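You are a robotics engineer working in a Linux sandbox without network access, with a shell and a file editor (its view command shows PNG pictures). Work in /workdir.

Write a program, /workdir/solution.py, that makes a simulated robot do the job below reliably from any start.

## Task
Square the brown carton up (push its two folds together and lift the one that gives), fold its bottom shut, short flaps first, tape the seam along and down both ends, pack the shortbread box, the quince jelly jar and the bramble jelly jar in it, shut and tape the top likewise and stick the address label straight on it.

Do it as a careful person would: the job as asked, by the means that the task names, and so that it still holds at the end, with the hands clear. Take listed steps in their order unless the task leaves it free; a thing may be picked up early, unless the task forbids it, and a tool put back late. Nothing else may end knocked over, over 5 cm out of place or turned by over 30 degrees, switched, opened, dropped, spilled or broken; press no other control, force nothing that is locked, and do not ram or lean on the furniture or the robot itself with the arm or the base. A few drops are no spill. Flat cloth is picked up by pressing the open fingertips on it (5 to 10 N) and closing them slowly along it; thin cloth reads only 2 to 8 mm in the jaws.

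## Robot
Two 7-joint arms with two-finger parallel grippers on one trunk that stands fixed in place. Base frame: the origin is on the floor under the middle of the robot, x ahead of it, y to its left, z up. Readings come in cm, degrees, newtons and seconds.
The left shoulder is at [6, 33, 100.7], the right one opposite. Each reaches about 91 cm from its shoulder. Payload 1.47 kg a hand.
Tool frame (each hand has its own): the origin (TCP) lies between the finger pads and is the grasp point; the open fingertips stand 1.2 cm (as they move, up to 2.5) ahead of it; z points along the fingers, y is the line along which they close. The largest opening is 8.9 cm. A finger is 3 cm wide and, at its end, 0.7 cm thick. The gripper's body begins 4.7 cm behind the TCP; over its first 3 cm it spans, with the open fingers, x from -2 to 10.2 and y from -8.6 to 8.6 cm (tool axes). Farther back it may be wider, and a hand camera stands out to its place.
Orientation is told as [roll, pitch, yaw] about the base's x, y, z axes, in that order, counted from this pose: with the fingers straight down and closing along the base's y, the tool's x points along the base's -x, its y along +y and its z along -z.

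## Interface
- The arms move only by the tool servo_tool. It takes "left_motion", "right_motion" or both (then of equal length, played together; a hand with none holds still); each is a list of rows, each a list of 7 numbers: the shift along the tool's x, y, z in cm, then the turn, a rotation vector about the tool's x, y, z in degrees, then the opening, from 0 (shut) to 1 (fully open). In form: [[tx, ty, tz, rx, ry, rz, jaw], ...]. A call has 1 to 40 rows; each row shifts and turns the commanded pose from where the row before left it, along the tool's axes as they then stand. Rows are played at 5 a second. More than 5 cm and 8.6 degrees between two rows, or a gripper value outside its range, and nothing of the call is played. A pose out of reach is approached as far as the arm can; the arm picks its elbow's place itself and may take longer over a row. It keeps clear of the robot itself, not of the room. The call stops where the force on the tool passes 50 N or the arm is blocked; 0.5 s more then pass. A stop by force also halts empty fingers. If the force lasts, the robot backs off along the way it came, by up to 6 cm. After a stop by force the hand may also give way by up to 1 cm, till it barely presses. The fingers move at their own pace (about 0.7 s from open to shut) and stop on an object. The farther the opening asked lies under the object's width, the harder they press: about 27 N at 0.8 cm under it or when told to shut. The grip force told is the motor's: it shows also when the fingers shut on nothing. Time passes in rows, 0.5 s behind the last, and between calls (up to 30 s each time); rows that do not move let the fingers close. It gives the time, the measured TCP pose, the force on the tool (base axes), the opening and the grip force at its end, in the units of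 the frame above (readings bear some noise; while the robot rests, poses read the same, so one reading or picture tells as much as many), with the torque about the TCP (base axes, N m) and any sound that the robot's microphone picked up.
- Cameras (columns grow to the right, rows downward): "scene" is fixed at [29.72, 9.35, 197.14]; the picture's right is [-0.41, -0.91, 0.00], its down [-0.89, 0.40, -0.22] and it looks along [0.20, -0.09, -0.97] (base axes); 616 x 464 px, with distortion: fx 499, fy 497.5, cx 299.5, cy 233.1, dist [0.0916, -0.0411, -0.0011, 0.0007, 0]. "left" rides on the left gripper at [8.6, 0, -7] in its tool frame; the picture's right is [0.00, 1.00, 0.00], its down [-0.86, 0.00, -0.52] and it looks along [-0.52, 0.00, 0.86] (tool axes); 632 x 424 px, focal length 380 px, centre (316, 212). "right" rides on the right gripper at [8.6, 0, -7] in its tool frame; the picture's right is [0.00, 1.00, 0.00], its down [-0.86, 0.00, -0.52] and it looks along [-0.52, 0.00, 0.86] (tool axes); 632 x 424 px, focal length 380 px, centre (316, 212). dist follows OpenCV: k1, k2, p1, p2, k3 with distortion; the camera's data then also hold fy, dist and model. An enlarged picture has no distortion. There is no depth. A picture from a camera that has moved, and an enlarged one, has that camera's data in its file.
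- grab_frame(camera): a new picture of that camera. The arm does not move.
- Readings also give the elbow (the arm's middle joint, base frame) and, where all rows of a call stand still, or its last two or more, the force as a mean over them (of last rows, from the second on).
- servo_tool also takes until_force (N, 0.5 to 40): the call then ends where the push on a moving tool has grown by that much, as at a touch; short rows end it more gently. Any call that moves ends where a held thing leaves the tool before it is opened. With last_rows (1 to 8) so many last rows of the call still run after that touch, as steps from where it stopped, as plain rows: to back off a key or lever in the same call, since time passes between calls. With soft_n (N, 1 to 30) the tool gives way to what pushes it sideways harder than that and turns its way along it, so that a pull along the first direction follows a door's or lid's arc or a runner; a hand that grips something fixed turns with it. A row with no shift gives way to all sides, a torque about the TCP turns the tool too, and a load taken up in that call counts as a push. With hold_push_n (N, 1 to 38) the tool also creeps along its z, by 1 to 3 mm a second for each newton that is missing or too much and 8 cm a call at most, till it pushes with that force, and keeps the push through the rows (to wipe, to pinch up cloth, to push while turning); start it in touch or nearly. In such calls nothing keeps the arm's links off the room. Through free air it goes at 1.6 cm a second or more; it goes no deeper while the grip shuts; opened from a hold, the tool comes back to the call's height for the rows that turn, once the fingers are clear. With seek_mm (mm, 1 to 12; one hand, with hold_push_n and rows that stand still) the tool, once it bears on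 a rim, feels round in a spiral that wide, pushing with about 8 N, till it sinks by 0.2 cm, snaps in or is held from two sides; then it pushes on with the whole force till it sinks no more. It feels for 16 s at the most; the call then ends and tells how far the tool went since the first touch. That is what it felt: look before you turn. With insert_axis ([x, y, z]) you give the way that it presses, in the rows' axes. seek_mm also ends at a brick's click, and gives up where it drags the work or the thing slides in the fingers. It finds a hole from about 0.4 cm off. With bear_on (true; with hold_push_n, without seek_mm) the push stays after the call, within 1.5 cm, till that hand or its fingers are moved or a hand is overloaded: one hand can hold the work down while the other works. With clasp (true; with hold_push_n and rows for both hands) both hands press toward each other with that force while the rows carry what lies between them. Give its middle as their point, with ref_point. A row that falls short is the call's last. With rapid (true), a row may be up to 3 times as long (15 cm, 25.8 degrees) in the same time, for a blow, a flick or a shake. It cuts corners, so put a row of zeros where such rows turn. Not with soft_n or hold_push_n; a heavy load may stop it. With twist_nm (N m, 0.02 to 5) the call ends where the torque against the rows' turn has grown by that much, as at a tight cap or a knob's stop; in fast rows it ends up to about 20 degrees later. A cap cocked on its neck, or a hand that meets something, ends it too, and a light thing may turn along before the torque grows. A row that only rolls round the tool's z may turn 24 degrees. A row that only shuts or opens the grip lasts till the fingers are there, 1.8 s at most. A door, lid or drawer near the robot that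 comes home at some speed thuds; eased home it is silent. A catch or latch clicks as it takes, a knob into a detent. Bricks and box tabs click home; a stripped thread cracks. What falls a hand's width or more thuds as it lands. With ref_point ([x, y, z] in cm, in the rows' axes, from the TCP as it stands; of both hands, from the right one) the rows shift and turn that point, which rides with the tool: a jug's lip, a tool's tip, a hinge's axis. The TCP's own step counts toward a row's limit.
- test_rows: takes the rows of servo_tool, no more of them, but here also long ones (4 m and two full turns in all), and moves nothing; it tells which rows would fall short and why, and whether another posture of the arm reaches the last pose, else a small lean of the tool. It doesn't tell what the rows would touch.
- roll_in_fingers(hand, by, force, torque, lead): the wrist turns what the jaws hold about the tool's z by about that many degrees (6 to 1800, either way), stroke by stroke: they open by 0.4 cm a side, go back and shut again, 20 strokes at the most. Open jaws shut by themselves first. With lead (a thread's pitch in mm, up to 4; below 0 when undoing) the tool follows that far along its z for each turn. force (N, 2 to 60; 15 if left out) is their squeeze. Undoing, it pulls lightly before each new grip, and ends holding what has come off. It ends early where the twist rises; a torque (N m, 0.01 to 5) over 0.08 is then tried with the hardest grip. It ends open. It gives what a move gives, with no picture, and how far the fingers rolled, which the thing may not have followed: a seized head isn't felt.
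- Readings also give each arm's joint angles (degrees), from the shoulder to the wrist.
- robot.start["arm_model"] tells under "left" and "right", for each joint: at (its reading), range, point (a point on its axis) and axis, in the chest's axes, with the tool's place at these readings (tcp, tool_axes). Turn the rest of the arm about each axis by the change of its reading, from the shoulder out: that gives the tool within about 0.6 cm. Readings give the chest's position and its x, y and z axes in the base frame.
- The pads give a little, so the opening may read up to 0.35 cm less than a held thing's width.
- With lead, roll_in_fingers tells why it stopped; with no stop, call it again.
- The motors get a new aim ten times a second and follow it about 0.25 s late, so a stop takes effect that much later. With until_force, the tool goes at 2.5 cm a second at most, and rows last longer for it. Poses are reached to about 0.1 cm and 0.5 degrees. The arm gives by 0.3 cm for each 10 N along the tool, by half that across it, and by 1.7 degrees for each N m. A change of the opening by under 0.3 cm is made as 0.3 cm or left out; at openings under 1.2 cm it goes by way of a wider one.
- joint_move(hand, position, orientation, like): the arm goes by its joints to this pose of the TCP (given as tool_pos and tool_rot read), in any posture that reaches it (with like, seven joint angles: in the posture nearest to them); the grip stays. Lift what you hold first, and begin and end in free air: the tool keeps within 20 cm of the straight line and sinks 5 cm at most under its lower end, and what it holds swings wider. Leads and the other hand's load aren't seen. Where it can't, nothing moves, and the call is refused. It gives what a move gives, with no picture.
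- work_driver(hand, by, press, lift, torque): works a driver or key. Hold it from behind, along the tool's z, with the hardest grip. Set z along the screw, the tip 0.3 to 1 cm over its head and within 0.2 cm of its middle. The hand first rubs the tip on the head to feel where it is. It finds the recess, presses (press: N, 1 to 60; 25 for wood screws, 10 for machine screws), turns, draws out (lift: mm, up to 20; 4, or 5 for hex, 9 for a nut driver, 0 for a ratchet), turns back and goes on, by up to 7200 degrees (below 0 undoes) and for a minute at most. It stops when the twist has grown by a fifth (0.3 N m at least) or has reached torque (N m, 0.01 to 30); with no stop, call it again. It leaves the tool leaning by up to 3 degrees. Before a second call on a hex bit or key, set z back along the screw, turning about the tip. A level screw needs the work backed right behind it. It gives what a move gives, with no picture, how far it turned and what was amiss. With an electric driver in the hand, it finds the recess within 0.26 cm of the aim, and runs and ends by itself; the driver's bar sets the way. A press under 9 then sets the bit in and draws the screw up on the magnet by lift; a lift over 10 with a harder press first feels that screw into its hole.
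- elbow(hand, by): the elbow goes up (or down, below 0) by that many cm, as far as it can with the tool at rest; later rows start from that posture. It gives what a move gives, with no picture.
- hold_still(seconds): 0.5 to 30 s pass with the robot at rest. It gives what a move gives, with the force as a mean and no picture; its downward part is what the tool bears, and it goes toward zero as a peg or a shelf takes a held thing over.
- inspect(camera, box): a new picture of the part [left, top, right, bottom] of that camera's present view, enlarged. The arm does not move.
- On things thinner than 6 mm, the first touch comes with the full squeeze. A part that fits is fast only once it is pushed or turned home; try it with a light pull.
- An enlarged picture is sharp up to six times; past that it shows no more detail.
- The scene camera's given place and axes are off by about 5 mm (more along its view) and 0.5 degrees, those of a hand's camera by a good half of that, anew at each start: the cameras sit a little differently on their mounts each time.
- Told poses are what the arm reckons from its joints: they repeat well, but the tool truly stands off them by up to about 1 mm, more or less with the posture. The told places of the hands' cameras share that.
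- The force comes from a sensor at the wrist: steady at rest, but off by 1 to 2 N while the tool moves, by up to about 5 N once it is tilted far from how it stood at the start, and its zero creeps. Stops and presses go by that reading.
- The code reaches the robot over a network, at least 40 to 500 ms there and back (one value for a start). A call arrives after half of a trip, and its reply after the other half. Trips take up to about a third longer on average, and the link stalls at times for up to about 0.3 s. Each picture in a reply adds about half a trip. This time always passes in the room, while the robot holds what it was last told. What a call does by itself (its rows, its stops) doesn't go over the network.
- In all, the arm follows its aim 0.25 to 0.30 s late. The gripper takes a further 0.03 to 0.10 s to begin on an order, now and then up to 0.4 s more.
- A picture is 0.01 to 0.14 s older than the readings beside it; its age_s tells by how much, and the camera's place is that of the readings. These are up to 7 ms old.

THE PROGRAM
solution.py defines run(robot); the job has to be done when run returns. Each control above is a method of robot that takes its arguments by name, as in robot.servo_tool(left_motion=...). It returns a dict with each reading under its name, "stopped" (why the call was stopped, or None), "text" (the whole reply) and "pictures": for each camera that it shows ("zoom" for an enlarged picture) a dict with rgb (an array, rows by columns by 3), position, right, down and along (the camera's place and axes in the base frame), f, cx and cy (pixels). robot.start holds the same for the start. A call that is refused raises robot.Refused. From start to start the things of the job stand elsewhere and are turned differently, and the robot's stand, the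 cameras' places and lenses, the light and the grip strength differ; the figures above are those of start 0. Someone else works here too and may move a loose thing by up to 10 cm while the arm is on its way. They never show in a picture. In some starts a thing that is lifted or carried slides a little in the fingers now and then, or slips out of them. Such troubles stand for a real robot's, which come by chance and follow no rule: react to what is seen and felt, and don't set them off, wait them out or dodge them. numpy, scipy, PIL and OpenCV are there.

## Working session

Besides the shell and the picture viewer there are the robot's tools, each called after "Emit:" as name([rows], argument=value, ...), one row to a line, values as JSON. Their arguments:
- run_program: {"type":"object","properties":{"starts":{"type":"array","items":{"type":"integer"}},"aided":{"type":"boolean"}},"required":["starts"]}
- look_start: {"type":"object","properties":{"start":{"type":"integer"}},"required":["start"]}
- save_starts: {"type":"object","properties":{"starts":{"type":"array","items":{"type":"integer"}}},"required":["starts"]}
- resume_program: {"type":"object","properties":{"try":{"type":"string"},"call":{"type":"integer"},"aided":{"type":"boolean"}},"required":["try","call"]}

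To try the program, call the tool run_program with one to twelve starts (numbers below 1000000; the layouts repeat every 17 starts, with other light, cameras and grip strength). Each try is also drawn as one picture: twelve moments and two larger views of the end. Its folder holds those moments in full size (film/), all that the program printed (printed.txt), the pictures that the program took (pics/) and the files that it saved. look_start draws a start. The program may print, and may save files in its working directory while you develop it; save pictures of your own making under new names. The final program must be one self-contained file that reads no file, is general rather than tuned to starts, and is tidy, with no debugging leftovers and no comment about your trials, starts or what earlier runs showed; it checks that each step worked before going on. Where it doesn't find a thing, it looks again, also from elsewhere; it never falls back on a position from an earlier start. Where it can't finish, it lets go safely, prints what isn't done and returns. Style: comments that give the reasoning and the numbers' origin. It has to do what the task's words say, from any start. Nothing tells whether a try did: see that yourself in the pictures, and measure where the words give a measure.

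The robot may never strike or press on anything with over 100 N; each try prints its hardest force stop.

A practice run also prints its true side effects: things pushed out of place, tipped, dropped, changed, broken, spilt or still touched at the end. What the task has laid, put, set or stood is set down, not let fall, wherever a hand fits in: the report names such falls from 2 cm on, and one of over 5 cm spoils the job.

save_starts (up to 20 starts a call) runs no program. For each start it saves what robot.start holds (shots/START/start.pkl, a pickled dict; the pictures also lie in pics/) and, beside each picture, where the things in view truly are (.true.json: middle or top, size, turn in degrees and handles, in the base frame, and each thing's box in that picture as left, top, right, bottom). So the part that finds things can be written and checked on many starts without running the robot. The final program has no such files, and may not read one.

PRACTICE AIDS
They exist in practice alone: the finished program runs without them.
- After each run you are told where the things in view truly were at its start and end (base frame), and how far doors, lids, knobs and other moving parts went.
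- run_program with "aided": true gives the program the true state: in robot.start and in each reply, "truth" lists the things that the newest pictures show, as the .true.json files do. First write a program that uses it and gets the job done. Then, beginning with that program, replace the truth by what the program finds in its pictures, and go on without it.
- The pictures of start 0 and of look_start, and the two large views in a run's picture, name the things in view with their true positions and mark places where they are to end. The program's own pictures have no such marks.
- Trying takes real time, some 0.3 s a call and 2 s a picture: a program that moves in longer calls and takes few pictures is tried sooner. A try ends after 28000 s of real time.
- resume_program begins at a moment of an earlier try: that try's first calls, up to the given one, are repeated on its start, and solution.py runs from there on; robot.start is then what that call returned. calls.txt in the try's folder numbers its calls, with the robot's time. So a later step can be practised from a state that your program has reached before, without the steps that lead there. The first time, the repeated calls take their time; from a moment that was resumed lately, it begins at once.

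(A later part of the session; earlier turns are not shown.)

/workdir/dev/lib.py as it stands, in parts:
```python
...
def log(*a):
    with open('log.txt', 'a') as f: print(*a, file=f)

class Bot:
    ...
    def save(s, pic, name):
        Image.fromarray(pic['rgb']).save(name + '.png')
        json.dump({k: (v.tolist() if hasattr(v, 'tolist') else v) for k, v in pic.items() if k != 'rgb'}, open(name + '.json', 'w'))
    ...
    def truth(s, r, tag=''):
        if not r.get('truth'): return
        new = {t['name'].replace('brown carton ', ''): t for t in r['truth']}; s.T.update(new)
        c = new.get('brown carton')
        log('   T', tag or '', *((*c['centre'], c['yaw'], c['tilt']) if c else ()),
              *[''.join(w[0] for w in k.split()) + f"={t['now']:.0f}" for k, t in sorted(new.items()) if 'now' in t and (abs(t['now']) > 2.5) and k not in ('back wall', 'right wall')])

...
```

```bash
cd /workdir/dev; cat gunx.py; for e in e15 e31 e32 e36 e38 e39 e40; do echo "### $e"; cat $e.py; done
```

```text
ROLLER = V(23.3, -3.17, 0); GRIP = V(2.8, 0, 0.2); BETA = 0
def gun_hand(roller, u, w):
    G = np.column_stack([u, np.cross(w, u), w])
    return roller + G @ (GRIP - ROLLER), frame(-w * cosd(BETA) + u * sind(BETA), -u)
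def work(roller, t, a):
    u, w = -UP * cosd(a) + t * sind(a), np.cross(UP, t)
    low = 95 - gun_hand(roller, u, w)[0][2]
    if a > 0 and low > 0:
        Q = rot(t, math.degrees(math.asin(low / 24.7))); u, w = Q @ u, Q @ w
    return gun_hand(roller, u, w)
def roller_of(p, R):
    return p + R @ V(GRIP[0] - ROLLER[0], ROLLER[1], GRIP[2])
def gun(b, r=None):
    r = b.r.grab_frame(camera='scene'); p, R = b.pose('right')
    log('   GUN', [(t['name'], t['tilt'], np.round(R.T @ (V(*t['handles'][0]) - p), 1)) if 'gun' in t['name'] else t for t in r['truth'] if 'gun' in t['name'] or 'tape' in t['name']])
def pick_gun(b):
    u = heading(5); h = V(62.7, -26.3, 76.9); p = h + u * 2.8 + UP * .2; R = frame(-UP, -u)
    b.holding = True
    b.joint('right', p + UP * 18, R, [10, 20, 0, 80, 0, 80, -165])
    b.go('right', (p + UP * 6, R, .6), (p, R, .6)); b.grip('right', 0)
    b.go('right', (p + UP * 4, R), (V(64, -32, 100), R), step=2)
    b.go('right', (V(62, -32, 104), rpy(0, 0, -90)), (V(60, -32, 108), rpy(0, 0, 180) ), turn=6)
    b.go('right', (V(62, -30, 110), rpy(0, 90, 180)), turn=6)
class Tape:
    def __init__(s, b, c, t): s.b, s.c, s.t = b, c, t
    def rep(s, tag=''):
        b, t = s.b, s.t; r = b.last; q = roller_of(*b.pose('right')) - s.c; F = b.force('right')
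        log(tag, 'roller', np.round([q @ t, q[2]], 2), 'F', np.round([F @ t, F[2] + 4.1], 1), 'T', round(V(*r['right_torque']) @ np.cross(t, UP), 2), 'w', r['right_grip_width'], *re.findall('heard.*', r['text']))
    def go(s, *pts, **kw):
        ok = s.b.go('right', *[work(s.c + s.t * y + UP * z, s.t, a) for y, z, a in pts], **{'step': .7, 'turn': 3, **kw}); s.rep(np.round(pts[-1], 2))
        if not ok or 'leant' in s.b.last['text']: raise SystemExit
    def press(s, y, z, a, n, want, zero, k):
        """creep against the face with outward normal n=(ny,nz) until it pushes back with want"""
        n3 = s.t * n[0] + UP * n[1]
        for i in range(14):
            F = (s.b.force('right') - zero) @ n3
            if abs(F - want) < 1: break
            d = float(np.clip((want - F) / k, -.4, .4)); y -= d * n[0]; z -= d * n[1]
            s.go((y, z, a))
        return y, z
def tape(b, c, t, A=60, Z0=-4.8):
    T = Tape(b, c, t); b.verbose = False; b.holding = True
    T.go((-17, 4, 45), step=3, turn=6); T.go((-14.5, Z0, A), step=2); T.go((-12.9, Z0, A))
    zero = b.force('right')
    y, z = T.press(-12.9, Z0, A, (-1, 0), 6.5, zero, 12)
    T.go((y, -2.5, A)); y, z = T.press(y, -2.5, A, (-1, 0), 6.5, zero, 12)
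    e = (roller_of(*b.pose('right')) - c) @ t + 12.0; log('wall off by', e)
    T.go((y, -.8, A)); T.go((e - 11.5, .1, A), step=.4); T.go((e - 11.1, .65, A - 5), step=.4); T.go((e - 10.5, .9, A - 12), step=.4); T.go((e - 10, 1., 0), step=.4)
    y, z = T.press(e - 10, 1., 0, (0, 1), 9, zero, 20)
    T.go((-4, z, -9), step=1); y, z = T.press(-4, z, -9, (0, 1), 9, zero, 20)
    T.go((2, z, -9), step=1); y, z = T.press(2, z, -9, (0, 1), 9, zero, 20)
    b.holding = False; b.verbose = True
    p, R = b.cmd['left']; b.go('left', (p + UP * 4, R), (p + UP * 8 + t * 4, R), (V(52, 45, 112), rpy(0, 20, 180))); b.snap('scene')
    b.holding = True; b.verbose = False
    T.go((2, z, -9)); y, z = T.press(2, z, -9, (0, 1), 9, zero, 20)
    T.go((9, z, -9), step=1); T.go((9, z + .25, -40), (9, z + .1, -70))
    b.verbose = True
    s = unit((SHOULDER['left'] - c) * V(1, 1, 0)); R = frame(-UP * cosd(20) - s * sind(20), -t)
    at = lambda z: (tcp(c + t * 0 + UP * z + R[:, 0] * 1.5, R, .7), R, .7)
    b.go('left', (V(58, 22, 120), R), at(14), at(2)); zl = b.force('left'); b.go('left', at(-.8), step=.7); b.bear('left', UP, 18, zl); b.snap('scene', 'h2')
    b.verbose = False
    y, z = T.press(9, z + .1, -70, (0, 1), 5.5, zero, 8)
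    T.go((e + 10.2, z, -70)); T.go((e + 11.3, 1.1, -72), (e + 12.4, .5, -80), (e + 12.6, -1.6, -80), step=.5)
    y = e + 12.6
    for z in (-1.6, -3.4, -5.2):
        T.go((y, z, -80)); y, z = T.press(y, z, -80, (1, 0), 6, zero, 12)
    b.snap('scene', 'h3')
    return T, y
def return_gun(b):
    u = heading(5); h = V(62.7, -26.3, 76.9); p = h + u * 2.8 + UP * .2; R = frame(-UP, -u)
    b.holding = True
    b.go('right', (V(50, 10, 118), rot(UP, 20) @ rpy(0, 90, 180)), (V(62, -30, 116), rpy(0, 90, 180)), turn=6)
    b.go('right', (V(60, -32, 110), rpy(0, 0, 180)), (V(62, -32, 104), rpy(0, 0, -90)), (V(64, -32, 100), R), turn=6)
    b.go('right', (p + UP * 6, R), (p + UP * 1.5, R), step=2); b.go('right', (p - UP * .5, R), step=.4, until_force=4)
    b.holding = False
    b.grip('right', .6); b.go('right', (p + UP * 18, R), (V(55, -28, 102), rpy(0, 0, -90)), (V(45, -25, 100), rpy(0, 0, 180), 1))
### e15
def flat(b):
    b.snap('scene'); t = b.T['brown carton']; return V(*t['centre'][:2], TABLE), t['yaw']
def run(robot):
    b = Bot(robot); b.verbose = False; ready(b)
    drag_flat(b, *flat(b), V(61, 6, TABLE))
    square(b, *flat(b)); b.verbose = True; b.joints = True
    quarter_turn(b, *flat(b), V(62, 2, TABLE), 10.65, 6.35)
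    print(b.T)
### e31
def run(robot):
    b = Bot(robot); b.joints = True; b.snap('scene')
    c = V(60.6, 4.9, TABLE)
    pack_one(b, 'shortbread box', V(64.6, 41.2, 78.5), 197, 5, .8, c, -90, 0, 3.1, 180, 4.5)
    pack_one(b, 'bramble jelly jar', V(71.6, 27.9, 80), 180, 4.8, .3, c, -90, 2.9, -2.9, 180, 6)
    pack_one(b, 'quince jelly jar', V(55.6, 31.9, 80), 170, 4.8, .3, c, -90, -2.9, -2.9, 5, 6)
    b.joint('left', V(45, 30, 100), rpy(0, 0, 180), [0, 0, 0, 105, 0, 75, 0])
    b.snap('scene', 'packed', (210, 150, 380, 300))
### e32
def middle(b, z):
    b.snap('scene'); c = b.T['brown carton']
    m = V(*c['centre']) - np.cross(UP, heading(c['yaw'])) * 6.17; m[2] = z
    return m, c['yaw']
def run(robot):
    b = Bot(robot); b.verbose = False
    shut_flaps(b, lambda: middle(b, 83.0))
    p, R = b.cmd['left']; b.go('left', (p + UP * 4, R), (p + UP * 7 + Y * 7, R), (V(50, 28, 102), rpy(0, 0, 180))); b.snap('scene', 'rel')
    log(b.T)
### e36
def run(robot):
    b = Bot(robot); b.verbose = False; b.holding = True; b.jaw['left'] = .5; b.joints = True
    t = heading(123.7); m = V(62.15, 1.65, 83.75)
    T, y = tape(b, m, t, 45, -4.5); b.show()
    for a in (-55, -45, -40, -35):
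        T.go((y + .3, -4.8, a))
        if 'snap' in b.last['text']: break
    T.go((y + 4, -4.8, -65), (y + 9, 0, -70), step=1.5)
    b.holding = False
    p, R = b.cmd['left']; b.go('left', (p + UP * 15, R), (V(58, 22, 120), R), (V(55, 45, 112), rpy(0, 20, 180)))
    b.snap('scene', 'a1', (230, 150, 400, 300))
    b.go('left', (V(50, 48, 108), rpy(0, 20, 180), 1)); b.verbose = True
    return_gun(b); ready(b)
    b.go('left', cam_pose(V(50, 28, 90), V(56, 10, 80))); b.snap('left', 'endL')
    ready(b)
    b.go('right', cam_pose(V(66, -24, 100), V(68, -7, 80))); b.snap('right', 'endR')
    ready(b)
### e38
def L(b, tag, box=(230, 160, 380, 280)):
    r = b.r.inspect(camera='scene', box=list(box)); b.save(r['pictures']['zoom'], tag); b.snap('right', tag + 'r')
    t = b.T['address label']
    log(tag, t['centre'], t['yaw'], t['tilt'], t['foot_top_z'], b.last['right_ft_force'], b.last['left_ft_force'], re.findall('heard.*', b.last['text']))
def hand(tip, u, tilt, jaw):
    R = frame(u * cosd(tilt) - UP * sind(tilt), np.cross(u, UP)); return tcp(tip, R, jaw), R, jaw
def run(robot):
    b = Bot(robot); b.joints = True; b.verbose = False
    carry(b, V(62.25, 2.15, 80), -55, V(61, 2, 80), -90); ready(b)
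    u = heading(15); c = V(62.9, -43.2, 81.5)
    tip = c - u * 3.2 + UP * .2; T = 20
    p, R, j = hand(tip - u * 6 + UP * 3, u, T, .25)
    b.joint('right', p + UP * 12, R, [-20, 30, 0, 110, 0, -20, 90])
    b.go('right', (p, R, j))
    b.go('right', hand(tip - u * 2.5 + UP * .4, u, T, .25), hand(tip, u, T, .25), step=1)
    b.holding = True; b.verbose = True
    b.grip('right', 0)
    b.go('right', hand(tip + UP * 6, u, T, 0), hand(tip + UP * 18, u, T, 0), step=1.5)
    b.snap('scene'); f, k = V(*b.T['front top flap']['centre']), V(*b.T['back top flap']['centre'])
    u = np.cross(UP, unit(f - k)); c = V(*k[:2], 83.9); log(c, u)
    tip = c - u * 3.2
    b.go('right', hand(V(56, -22, 100), heading(50), 25, 0), hand(tip + UP * 10, u, 25, 0), turn=6); L(b, 'm0')
    b.go('right', hand(tip + UP * 5.3 + u * 1.3, u, 25, 0), step=1); L(b, 'm1')
    b.go('right', hand(tip + UP * 4.3 + u * 1.2, u, 25, 0), step=.5); L(b, 'm2')
    b.go('right', hand(tip + UP * 3 + u * .7, u, 25, 0), step=.5); L(b, 'm3')
    b.go('right', hand(tip + UP * 1.5 + u * .2, u, 35, 0), step=.5); L(b, 'm4')
### e39
def L(b, tag, box=(230, 160, 380, 280)):
    r = b.r.inspect(camera='scene', box=list(box)); b.save(r['pictures']['zoom'], tag); b.snap('right', tag + 'r')
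    t = b.T['address label']
    log(tag, t['centre'], t['yaw'], t['tilt'], t['foot_top_z'], b.last['right_ft_force'], b.last['left_ft_force'], re.findall('heard.*', b.last['text']))
def hand(tip, u, tilt, jaw):
    R = frame(u * cosd(tilt) - UP * sind(tilt), np.cross(u, UP)); return tcp(tip, R, jaw), R, jaw
def run(robot):
    b = Bot(robot); b.joints = True; b.verbose = False; b.jaw['right'] = 0
    u = Y; c = V(58, 1.9, 83.75); tip = c - u * 3.2 + UP * .15
    def rub(a, s, z, tilt=25):
        R = frame(-UP * cosd(tilt) - u * sind(tilt), X); return tcp(c + u * a + X * s + UP * z, R, 0), R, 0
    b.go('left', rub(8, 0, 10), rub(4, 0, 2)); zero = b.force('left')
    b.go('left', rub(4, 0, 0), step=.7); b.bear('left', UP, 8, zero); L(b, 'n0'); z = b.cmd['left'][0][2] - rub(4, 0, 0)[0][2]
    b.go('right', hand(tip + UP * 1.7 + u * .2, u, 35, .15), hand(tip + UP * 1.7 + u * .2, u, 35, .15)); L(b, 'n1')
    b.go('right', hand(tip + UP * 2.5 - u * 3, u, 35, .15), hand(tip + UP * 5 - u * 8, u, 35, .15), step=.7); L(b, 'n2')
    b.go('left', rub(4, 0, 2), rub(10, 0, 8)); L(b, 'n3')
    b.go('left', rub(4, 0, 2)); b.go('left', rub(4, 0, z), step=.7); b.go('left', rub(-4.6, 0, z), step=.7); L(b, 'n4')
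    b.go('left', rub(-4.6, 0, 2), rub(10, 0, 8)); L(b, 'n5')
### e40
def view(x, y, z, pitch=45, yaw=0):
    R = rpy(0, pitch, 180 + yaw); return V(x, y, z) - R @ V(8.6, 0, -7), R, 1
def run(robot):
    b = Bot(robot); b.joints = True; ready(b); truth = {}
    def shots(tag):
        for h in ('left', 'right'):
            r = robot.grab_frame(camera=h); b.save(r['pictures'][h], f'{tag}_{h}'); truth[f'{tag}_{h}'] = r['truth']; b.truth(r)
    b.move(left=[view(48, 28, 124)], right=[view(48, -30, 124)]); shots('survey')
    c = b.T['brown carton']; c = V(*c['centre']) + heading(c['yaw']) * 6; y = c[1]
    b.move(left=[view(50, y + 13, 117)], right=[view(50, y - 13, 117)]); shots('pair')
    b.move(left=[view(54, y + 22, 112, 40, -70)], right=[view(54, y - 22, 112, 40, 70)]); shots('turned')
    g = V(*b.T['shortbread box']['centre']); l = V(*b.T['address label']['centre'])
    b.move(left=[view(g[0] - 12, g[1], 104)], right=[view(l[0] - 10, l[1], 106)]); shots('near')
    g = V(*b.T['quince jelly jar']['centre']); l = V(*b.T['red tape gun']['centre'])
    b.move(left=[view(g[0] - 12, g[1], 104)], right=[view(l[0] - 14, l[1], 110)]); shots('close')
    json.dump(truth, open('truth.json', 'w'))
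```

```bash
cd /workdir; cat dev/mont.py dev/crop.py dev/mk dev/pr dev/lay.py dev/kin.py; ls runs/059_start17; python dev/mont.py 2 1 runs/059_start17/{survey,pair,turned}_{left,right}.png
```

```text
import sys
from PIL import Image, ImageDraw
def mont(files, out, cols=2, scale=1.0):
    ims=[Image.open(f).convert('RGB') for f in files]
    ims=[i.resize((int(i.width*scale),int(i.height*scale)),Image.LANCZOS) for i in ims]
    w=max(i.width for i in ims); h=max(i.height for i in ims)
    W=Image.new('RGB',(w*cols,h*((len(ims)+cols-1)//cols)))
    for k,(i,f) in enumerate(zip(ims,files)):
        ImageDraw.Draw(i).text((3,3),f.split('/')[-1],fill=(255,255,0))
        W.paste(i,((k%cols)*w,(k//cols)*h))
    W.save(out)
if __name__=='__main__':
    mont(sys.argv[3:], '/workdir/tmp/m.png', int(sys.argv[1]), float(sys.argv[2]))
import sys
from PIL import Image, ImageDraw
# crop.py COLS SCALE l,t,r,b files...
cols=int(sys.argv[1]); sc=float(sys.argv[2]); box=tuple(int(x) for x in sys.argv[3].split(','))
ims=[]
for f in sys.argv[4:]:
    i=Image.open(f).convert('RGB').crop(box); i=i.resize((int(i.width*sc),int(i.height*sc)),Image.LANCZOS)
    ImageDraw.Draw(i).text((3,3),f.split('/')[-1],fill=(255,255,0)); ims.append(i)
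w,h=ims[0].size
W=Image.new('RGB',(w*cols,h*((len(ims)+cols-1)//cols)))
for k,i in enumerate(ims): W.paste(i,((k%cols)*w,(k//cols)*h))
W.save('/workdir/tmp/m.png')
#!/bin/bash
cd /workdir/dev; cat lib.py "$@" > ../solution.py; python3 -m py_compile ../solution.py
#!/bin/bash
# pr [from] [to]: log of the newest run
d=$(ls -d /workdir/runs/* | tail -1); sed -n "${1:-1},${2:-200}p" $d/log.txt | cut -c1-230
import json,glob,pickle,numpy as np
def layout(i):
    T={}
    for f in glob.glob(f'/workdir/shots/{i}/**/*.true.json',recursive=True):
        d=json.load(open(f)); d=d if isinstance(d,list) else d.get('things',d.get('truth'))
        for t in d: T[t['name']]=t
    return T
if __name__=='__main__':
  for i in range(17):
    T=layout(i); s=pickle.load(open(f'/workdir/shots/{i}/start.pkl','rb'))
    g=lambda n: '%3.0f,%3.0f/%4.0f'%(*T[n]['centre'][:2],T[n]['yaw']) if n in T else '     -      '
    h=lambda n: '%3.0f,%3.0f'%tuple(T[n]['centre'][:2]) if n in T else '   -   '
    ins=T.get('brown carton inside')
    print('%2d'%i,'gun',g('red tape gun'),'C',g('brown carton'),'S',g('shortbread box'),'Q',h('quince jelly jar'),'B',h('bramble jelly jar'),'L',g('address label'),'lf',h('leaflet'),np.round(s['left_tool_pos']).astype(int),np.round(s['right_tool_pos']).astype(int), round(s['pictures']['left']['f']), 'dist' in s['pictures']['left'], s['pictures']['left']['rgb'].shape[:2])
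class Arm:
    """forward and inverse kinematics from robot.start['arm_model']"""
    def __init__(s, m, chest):
        s.q0 = np.radians(m['at']); s.lim = np.radians(m['range'])
        s.pt = np.array(m['point']) + chest; s.ax = np.array(m['axis']); s.ax /= np.linalg.norm(s.ax, axis=1)[:, None]
        s.tcp = np.array(m['tcp']) + chest; s.R = Rot.from_matrix(np.array(m['tool_axes']).T).as_matrix()
    def fk(s, q):
        R = np.eye(3); t = np.zeros(3); P = []; A = []
        for i in range(7):
            P.append(R @ s.pt[i] + t); A.append(R @ s.ax[i])
            Ri = cv2.Rodrigues(s.ax[i] * (q[i] - s.q0[i]))[0]
            t = R @ (s.pt[i] - Ri @ s.pt[i]) + t; R = R @ Ri
        return R @ s.tcp + t, R @ s.R, np.array(P), np.array(A)
    def ik(s, p, R, q, n=60, rest=None):
        q = np.array(q, float)
        for it in range(n):
            pp, RR, P, A = s.fk(q)
            e = np.r_[(p - pp) / 30, cv2.Rodrigues(R @ RR.T)[0].ravel()]
            if np.linalg.norm(e) < 1e-3: return q, True
            J = np.vstack([np.cross(A, pp - P).T / 30, A.T])
            dq = J.T @ np.linalg.solve(J @ J.T + 1e-3 * np.eye(6), e)
            m = np.abs(dq).max()
            q = np.clip(q + dq * min(1, 0.3 / m), s.lim[:, 0] + .05, s.lim[:, 1] - .05)
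        return q, False
calls.txt
close_left.json
close_left.png
close_right.json
close_right.png
film
film.png
log.txt
near_left.json
near_left.png
near_right.json
near_right.png
pair_left.json
pair_left.png
pair_right.json
pair_right.png
pics
printed.txt
solution.py
survey_left.json
survey_left.png
survey_right.json
survey_right.png
truth.json
turned_left.json
turned_left.png
turned_right.json
turned_right.png
```

View /workdir/tmp/m.png

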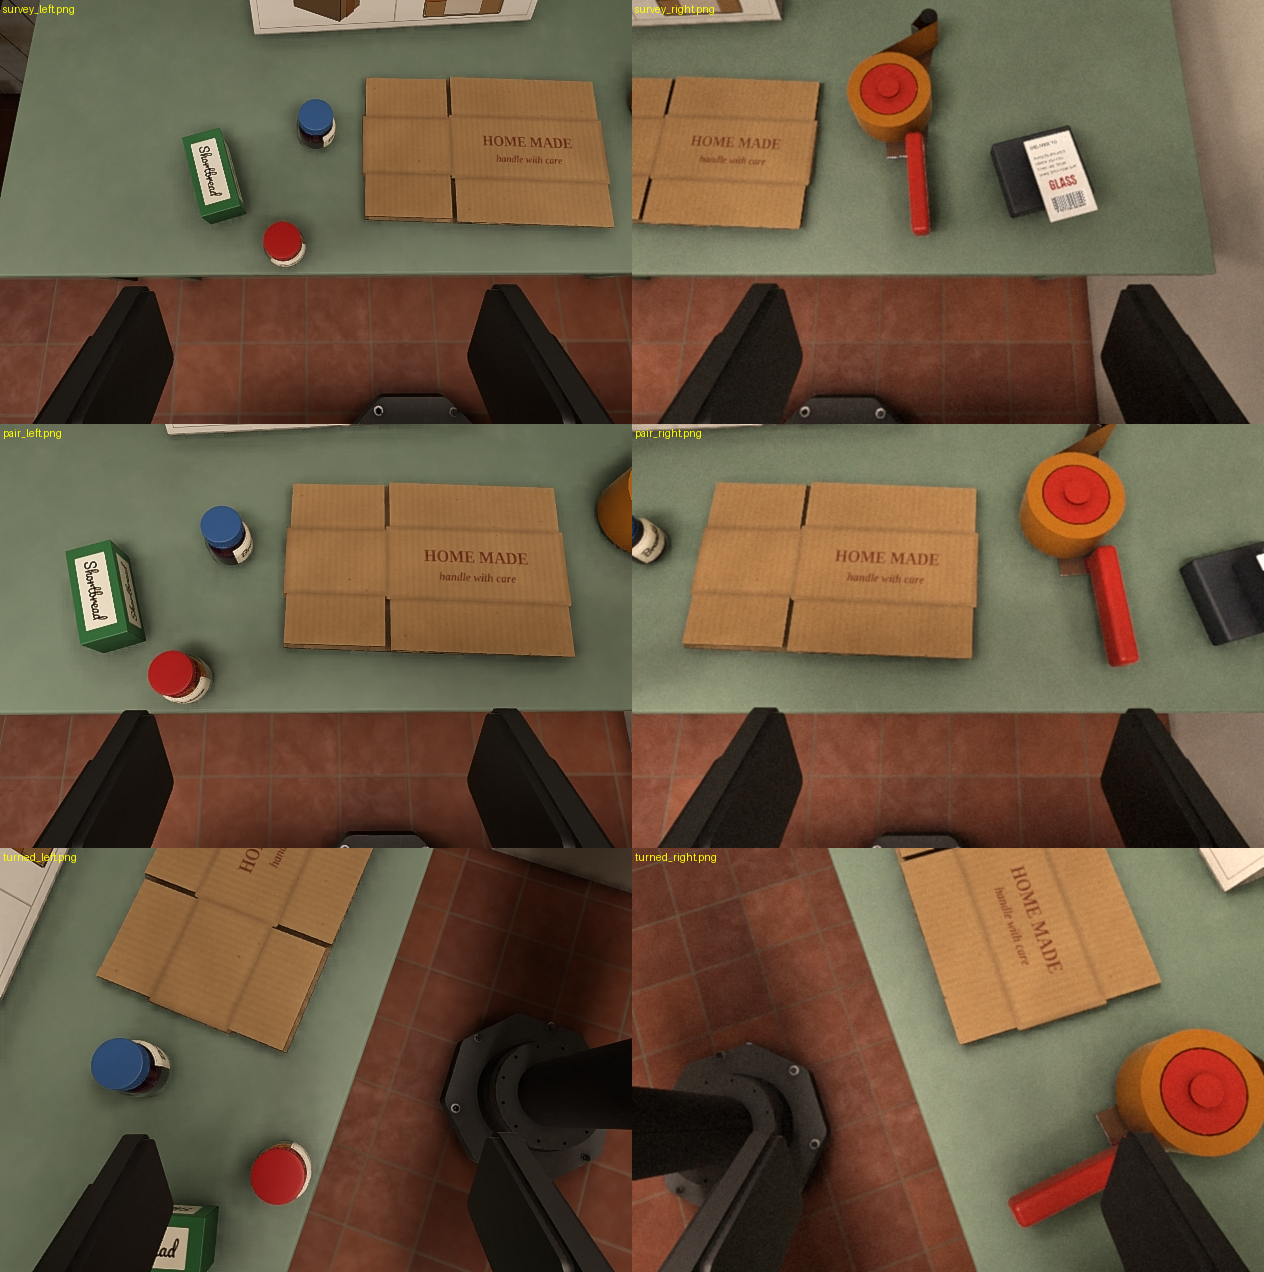

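```bash
cd /workdir; python dev/mont.py 3 .75 runs/059_start{5,12,7}/survey_left.png runs/059_start{5,12,7}/survey_right.png runs/059_start{5,12,17}/near_left.png runs/059_start{5,12,17}/near_right.png; cat runs/059_start17/survey_left.json; python -c "
import json
t=json.load(open('runs/059_start17/truth.json'))
for k in ('survey_left','survey_right'):
  for x in t[k]: print({a:b for a,b in x.items() if a not in ('box',)})
" | cut -c1-260
```

```text
{"position": [48.09, 28.09, 124.05], "right": [0.0012, -1.0, 0.0051], "down": [-0.9709, -0.0024, -0.2396], "along": [0.2396, -0.0047, -0.9709], "f": 379.7, "cx": 316.0, "cy": 212.0, "age_s": 0.086}{'name': 'brown carton', 'centre': [69.4, 10.8, 74.2], 'size': [21.0, 9.1, 0.4], 'yaw': -93.0, 'tilt': 0, 'foot_top_z': [74.0, 74.3]}
{'name': 'shortbread box', 'centre': [64.6, 41.2, 76.2], 'size': [11.0, 5.0, 4.5], 'yaw': -163.0, 'tilt': 0, 'foot_top_z': [74.0, 78.5]}
{'name': 'brown carton inside', 'top': [65.5, 11.0, 80.3], 'size': [19.8, 10.8], 'yaw': -93.0}
{'name': 'quince jelly jar', 'centre': [55.6, 31.9, 77.0], 'size': [5.2, 5.2, 6.0], 'yaw': -65.0, 'tilt': 0, 'foot_top_z': [74.0, 80.0]}
{'name': 'bramble jelly jar', 'centre': [71.6, 27.9, 77.0], 'size': [5.2, 5.2, 6.0], 'yaw': -4.0, 'tilt': 0, 'foot_top_z': [74.0, 80.0]}
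{'name': 'address label', 'centre': [62.9, -43.2, 81.5], 'size': [5.6, 10.0, 0.0], 'yaw': -75.0, 'tilt': 0, 'foot_top_z': [81.4, 81.6]}
{'name': 'label stand', 'centre': [65.5, -42.5, 77.7], 'size': [11.0, 10.0, 7.5], 'yaw': -75.0, 'tilt': 0, 'foot_top_z': [74.0, 81.5]}
{'name': 'brown carton left bottom flap', 'centre': [62.4, 15.6, 74.8], 'handles': [[60.1, 13.8, 74.8]], 'moves': 'turns', 'axis': [-0.04, -1.0, 0.03], 'pivot': [65.4, 15.5, 74.8], 'now': 0.0, 'shut_open': [90.0, 0.0]}
{'name': 'brown carton front bottom flap', 'centre': [61.8, 11.1, 74.2], 'handles': [[59.7, 14.6, 74.2]], 'moves': 'turns', 'axis': [0.04, 1.0, 0.0], 'pivot': [64.9, 11.0, 74.2], 'now': 0.0, 'shut_open': [90.0, 0.0]}
{'name': 'brown carton', 'centre': [69.4, 10.8, 74.2], 'size': [21.0, 9.1, 0.4], 'yaw': -93.0, 'tilt': 0, 'foot_top_z': [74.0, 74.3]}
{'name': 'shortbread box', 'centre': [64.6, 41.2, 76.2], 'size': [11.0, 5.0, 4.5], 'yaw': -163.0, 'tilt': 0, 'foot_top_z': [74.0, 78.5]}
{'name': 'brown carton inside', 'top': [65.5, 11.0, 80.3], 'size': [19.8, 10.8], 'yaw': -93.0}
{'name': 'quince jelly jar', 'centre': [55.6, 31.9, 77.0], 'size': [5.2, 5.2, 6.0], 'yaw': -65.0, 'tilt': 0, 'foot_top_z': [74.0, 80.0]}
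{'name': 'bramble jelly jar', 'centre': [71.6, 27.9, 77.0], 'size': [5.2, 5.2, 6.0], 'yaw': -4.0, 'tilt': 0, 'foot_top_z': [74.0, 80.0]}
{'name': 'address label', 'centre': [62.9, -43.2, 81.5], 'size': [5.6, 10.0, 0.0], 'yaw': -75.0, 'tilt': 0, 'foot_top_z': [81.4, 81.6]}
{'name': 'label stand', 'centre': [65.5, -42.5, 77.7], 'size': [11.0, 10.0, 7.5], 'yaw': -75.0, 'tilt': 0, 'foot_top_z': [74.0, 81.5]}
{'name': 'brown carton left bottom flap', 'centre': [62.4, 15.6, 74.8], 'handles': [[60.1, 13.8, 74.8]], 'moves': 'turns', 'axis': [-0.04, -1.0, 0.03], 'pivot': [65.4, 15.5, 74.8], 'now': 0.0, 'shut_open': [90.0, 0.0]}
{'name': 'brown carton front bottom flap', 'centre': [61.8, 11.1, 74.2], 'handles': [[59.7, 14.6, 74.2]], 'moves': 'turns', 'axis': [0.04, 1.0, 0.0], 'pivot': [64.9, 11.0, 74.2], 'now': 0.0, 'shut_open': [90.0, 0.0]}
```

View /workdir/tmp/m.png

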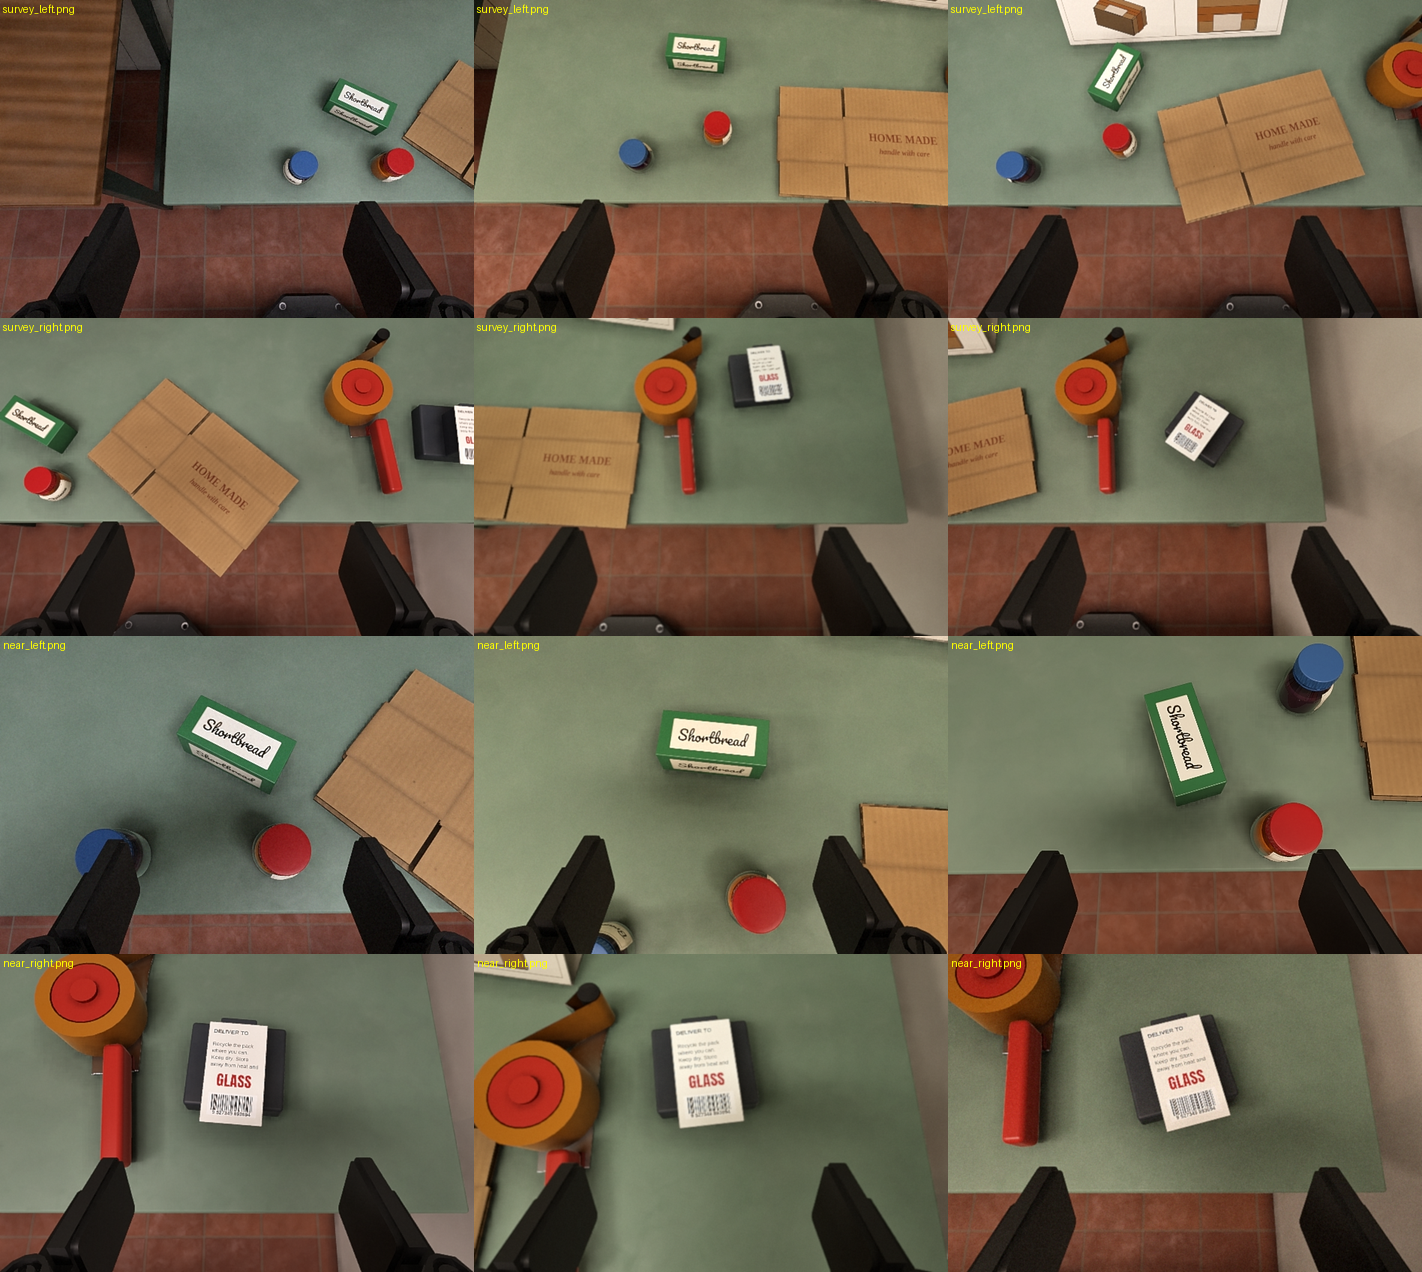

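```bash
cd /workdir; cat > dev/col.py <<'E'
import numpy as np, cv2, glob, sys
from PIL import Image
import matplotlib; matplotlib.use('Agg')
import matplotlib.pyplot as plt
fs=[f'runs/059_start{s}/{n}.png' for s,n in [(17,'survey_left'),(17,'survey_right'),(5,'survey_left'),(5,'survey_right'),(12,'survey_left'),(12,'survey_right'),(7,'survey_left'),(7,'survey_right')]]
fig,ax=plt.subplots(2,4,figsize=(16,9))
for f,a in zip(fs,ax.ravel()):
    im=np.array(Image.open(f).convert('RGB')); s=cv2.GaussianBlur(im.astype(np.float32),(0,0),1)
    l=np.log(s+4); A=l[...,0]-l[...,1]; B=l[...,2]-l[...,1]
    m=(A<0.05)&(A>-.5)&(B>-.5)&(s[...,1]>50)
    a0,b0=np.median(A[m]),np.median(B[m]); print(f,a0,b0,np.median(s[m],0))
    i=np.random.permutation(A.size)[:40000]
    a.scatter((A-a0).ravel()[i],(B-b0).ravel()[i],c=im.reshape(-1,3)[i]/255,s=3); a.set_xlim(-1,2.2); a.set_ylim(-1.6,1); a.grid()
plt.tight_layout(); plt.savefig('tmp/m.png',dpi=90)
E
python dev/col.py
```

```text
Traceback (most recent call last):
  File "/workdir/dev/col.py", line 3, in <module>
    import matplotlib; matplotlib.use('Agg')
    ^^^^^^^^^^^^^^^^^
ModuleNotFoundError: No module named 'matplotlib'
```

View /workdir/tmp/m.png

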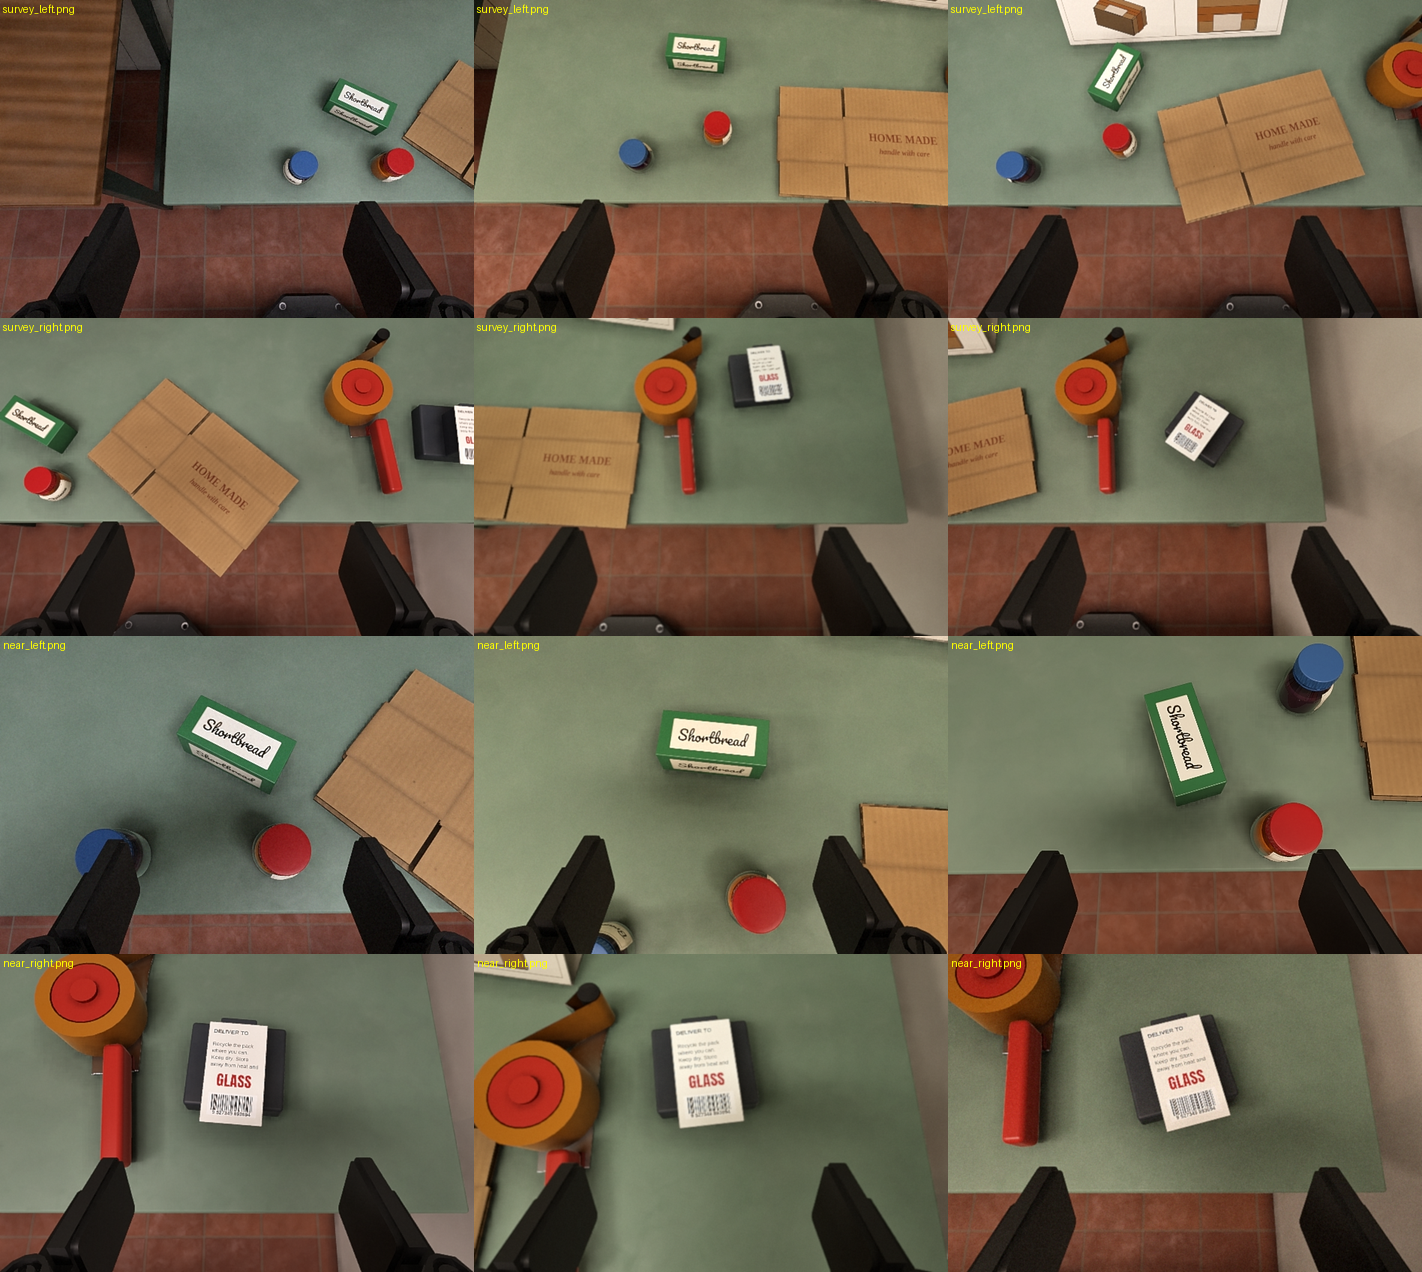

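```bash
cd /workdir; cat > dev/col.py <<'E'
import numpy as np, cv2, glob, sys
from PIL import Image
fs=sys.argv[1:]
out=[]
for f in fs:
    im=np.array(Image.open(f).convert('RGB')); s=cv2.GaussianBlur(im.astype(np.float32),(0,0),1)
    l=np.log(s+4); A=l[...,0]-l[...,1]; B=l[...,2]-l[...,1]
    m=(A<0.05)&(A>-.5)&(B>-.5)&(s[...,1]>50)
    a0,b0=np.median(A[m]),np.median(B[m]); print(f,round(a0,2),round(b0,2),np.median(s[m],0).round())
    c=np.full((390,480,3),255,np.uint8)
    for k in np.arange(-1,2.3,.5): cv2.line(c,(int((k+1)*150),0),(int((k+1)*150),390),(200,200,200) if k else (0,0,0))
    for k in np.arange(-1.5,1.1,.5): cv2.line(c,(0,int((1-k)*150)),(480,int((1-k)*150)),(200,200,200) if k else (0,0,0))
    i=np.random.permutation(A.size)
    x=np.clip(((A-a0).ravel()[i]+1)*150,0,479).astype(int); y=np.clip((1-(B-b0).ravel()[i])*150,0,389).astype(int)
    c[y,x]=im.reshape(-1,3)[i]; out.append(c)
while len(out)%3: out.append(out[0]*0)
Image.fromarray(np.vstack([np.hstack(out[i:i+3]) for i in range(0,len(out),3)])).save('tmp/m.png')
E
python dev/col.py runs/059_start{17,5,12}/survey_left.png runs/059_start{17,5,12}/survey_right.png
```

```text
runs/059_start17/survey_left.png -0.06 -0.23 [104. 111.  88.]
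runs/059_start5/survey_left.png -0.11 -0.1 [107. 121. 110.]
runs/059_start12/survey_left.png -0.06 -0.24 [129. 137. 107.]
runs/059_start17/survey_right.png -0.04 -0.24 [108. 113.  88.]
runs/059_start5/survey_right.png -0.08 -0.16 [117. 126. 107.]
runs/059_start12/survey_right.png -0.09 -0.24 [104. 114.  89.]
```

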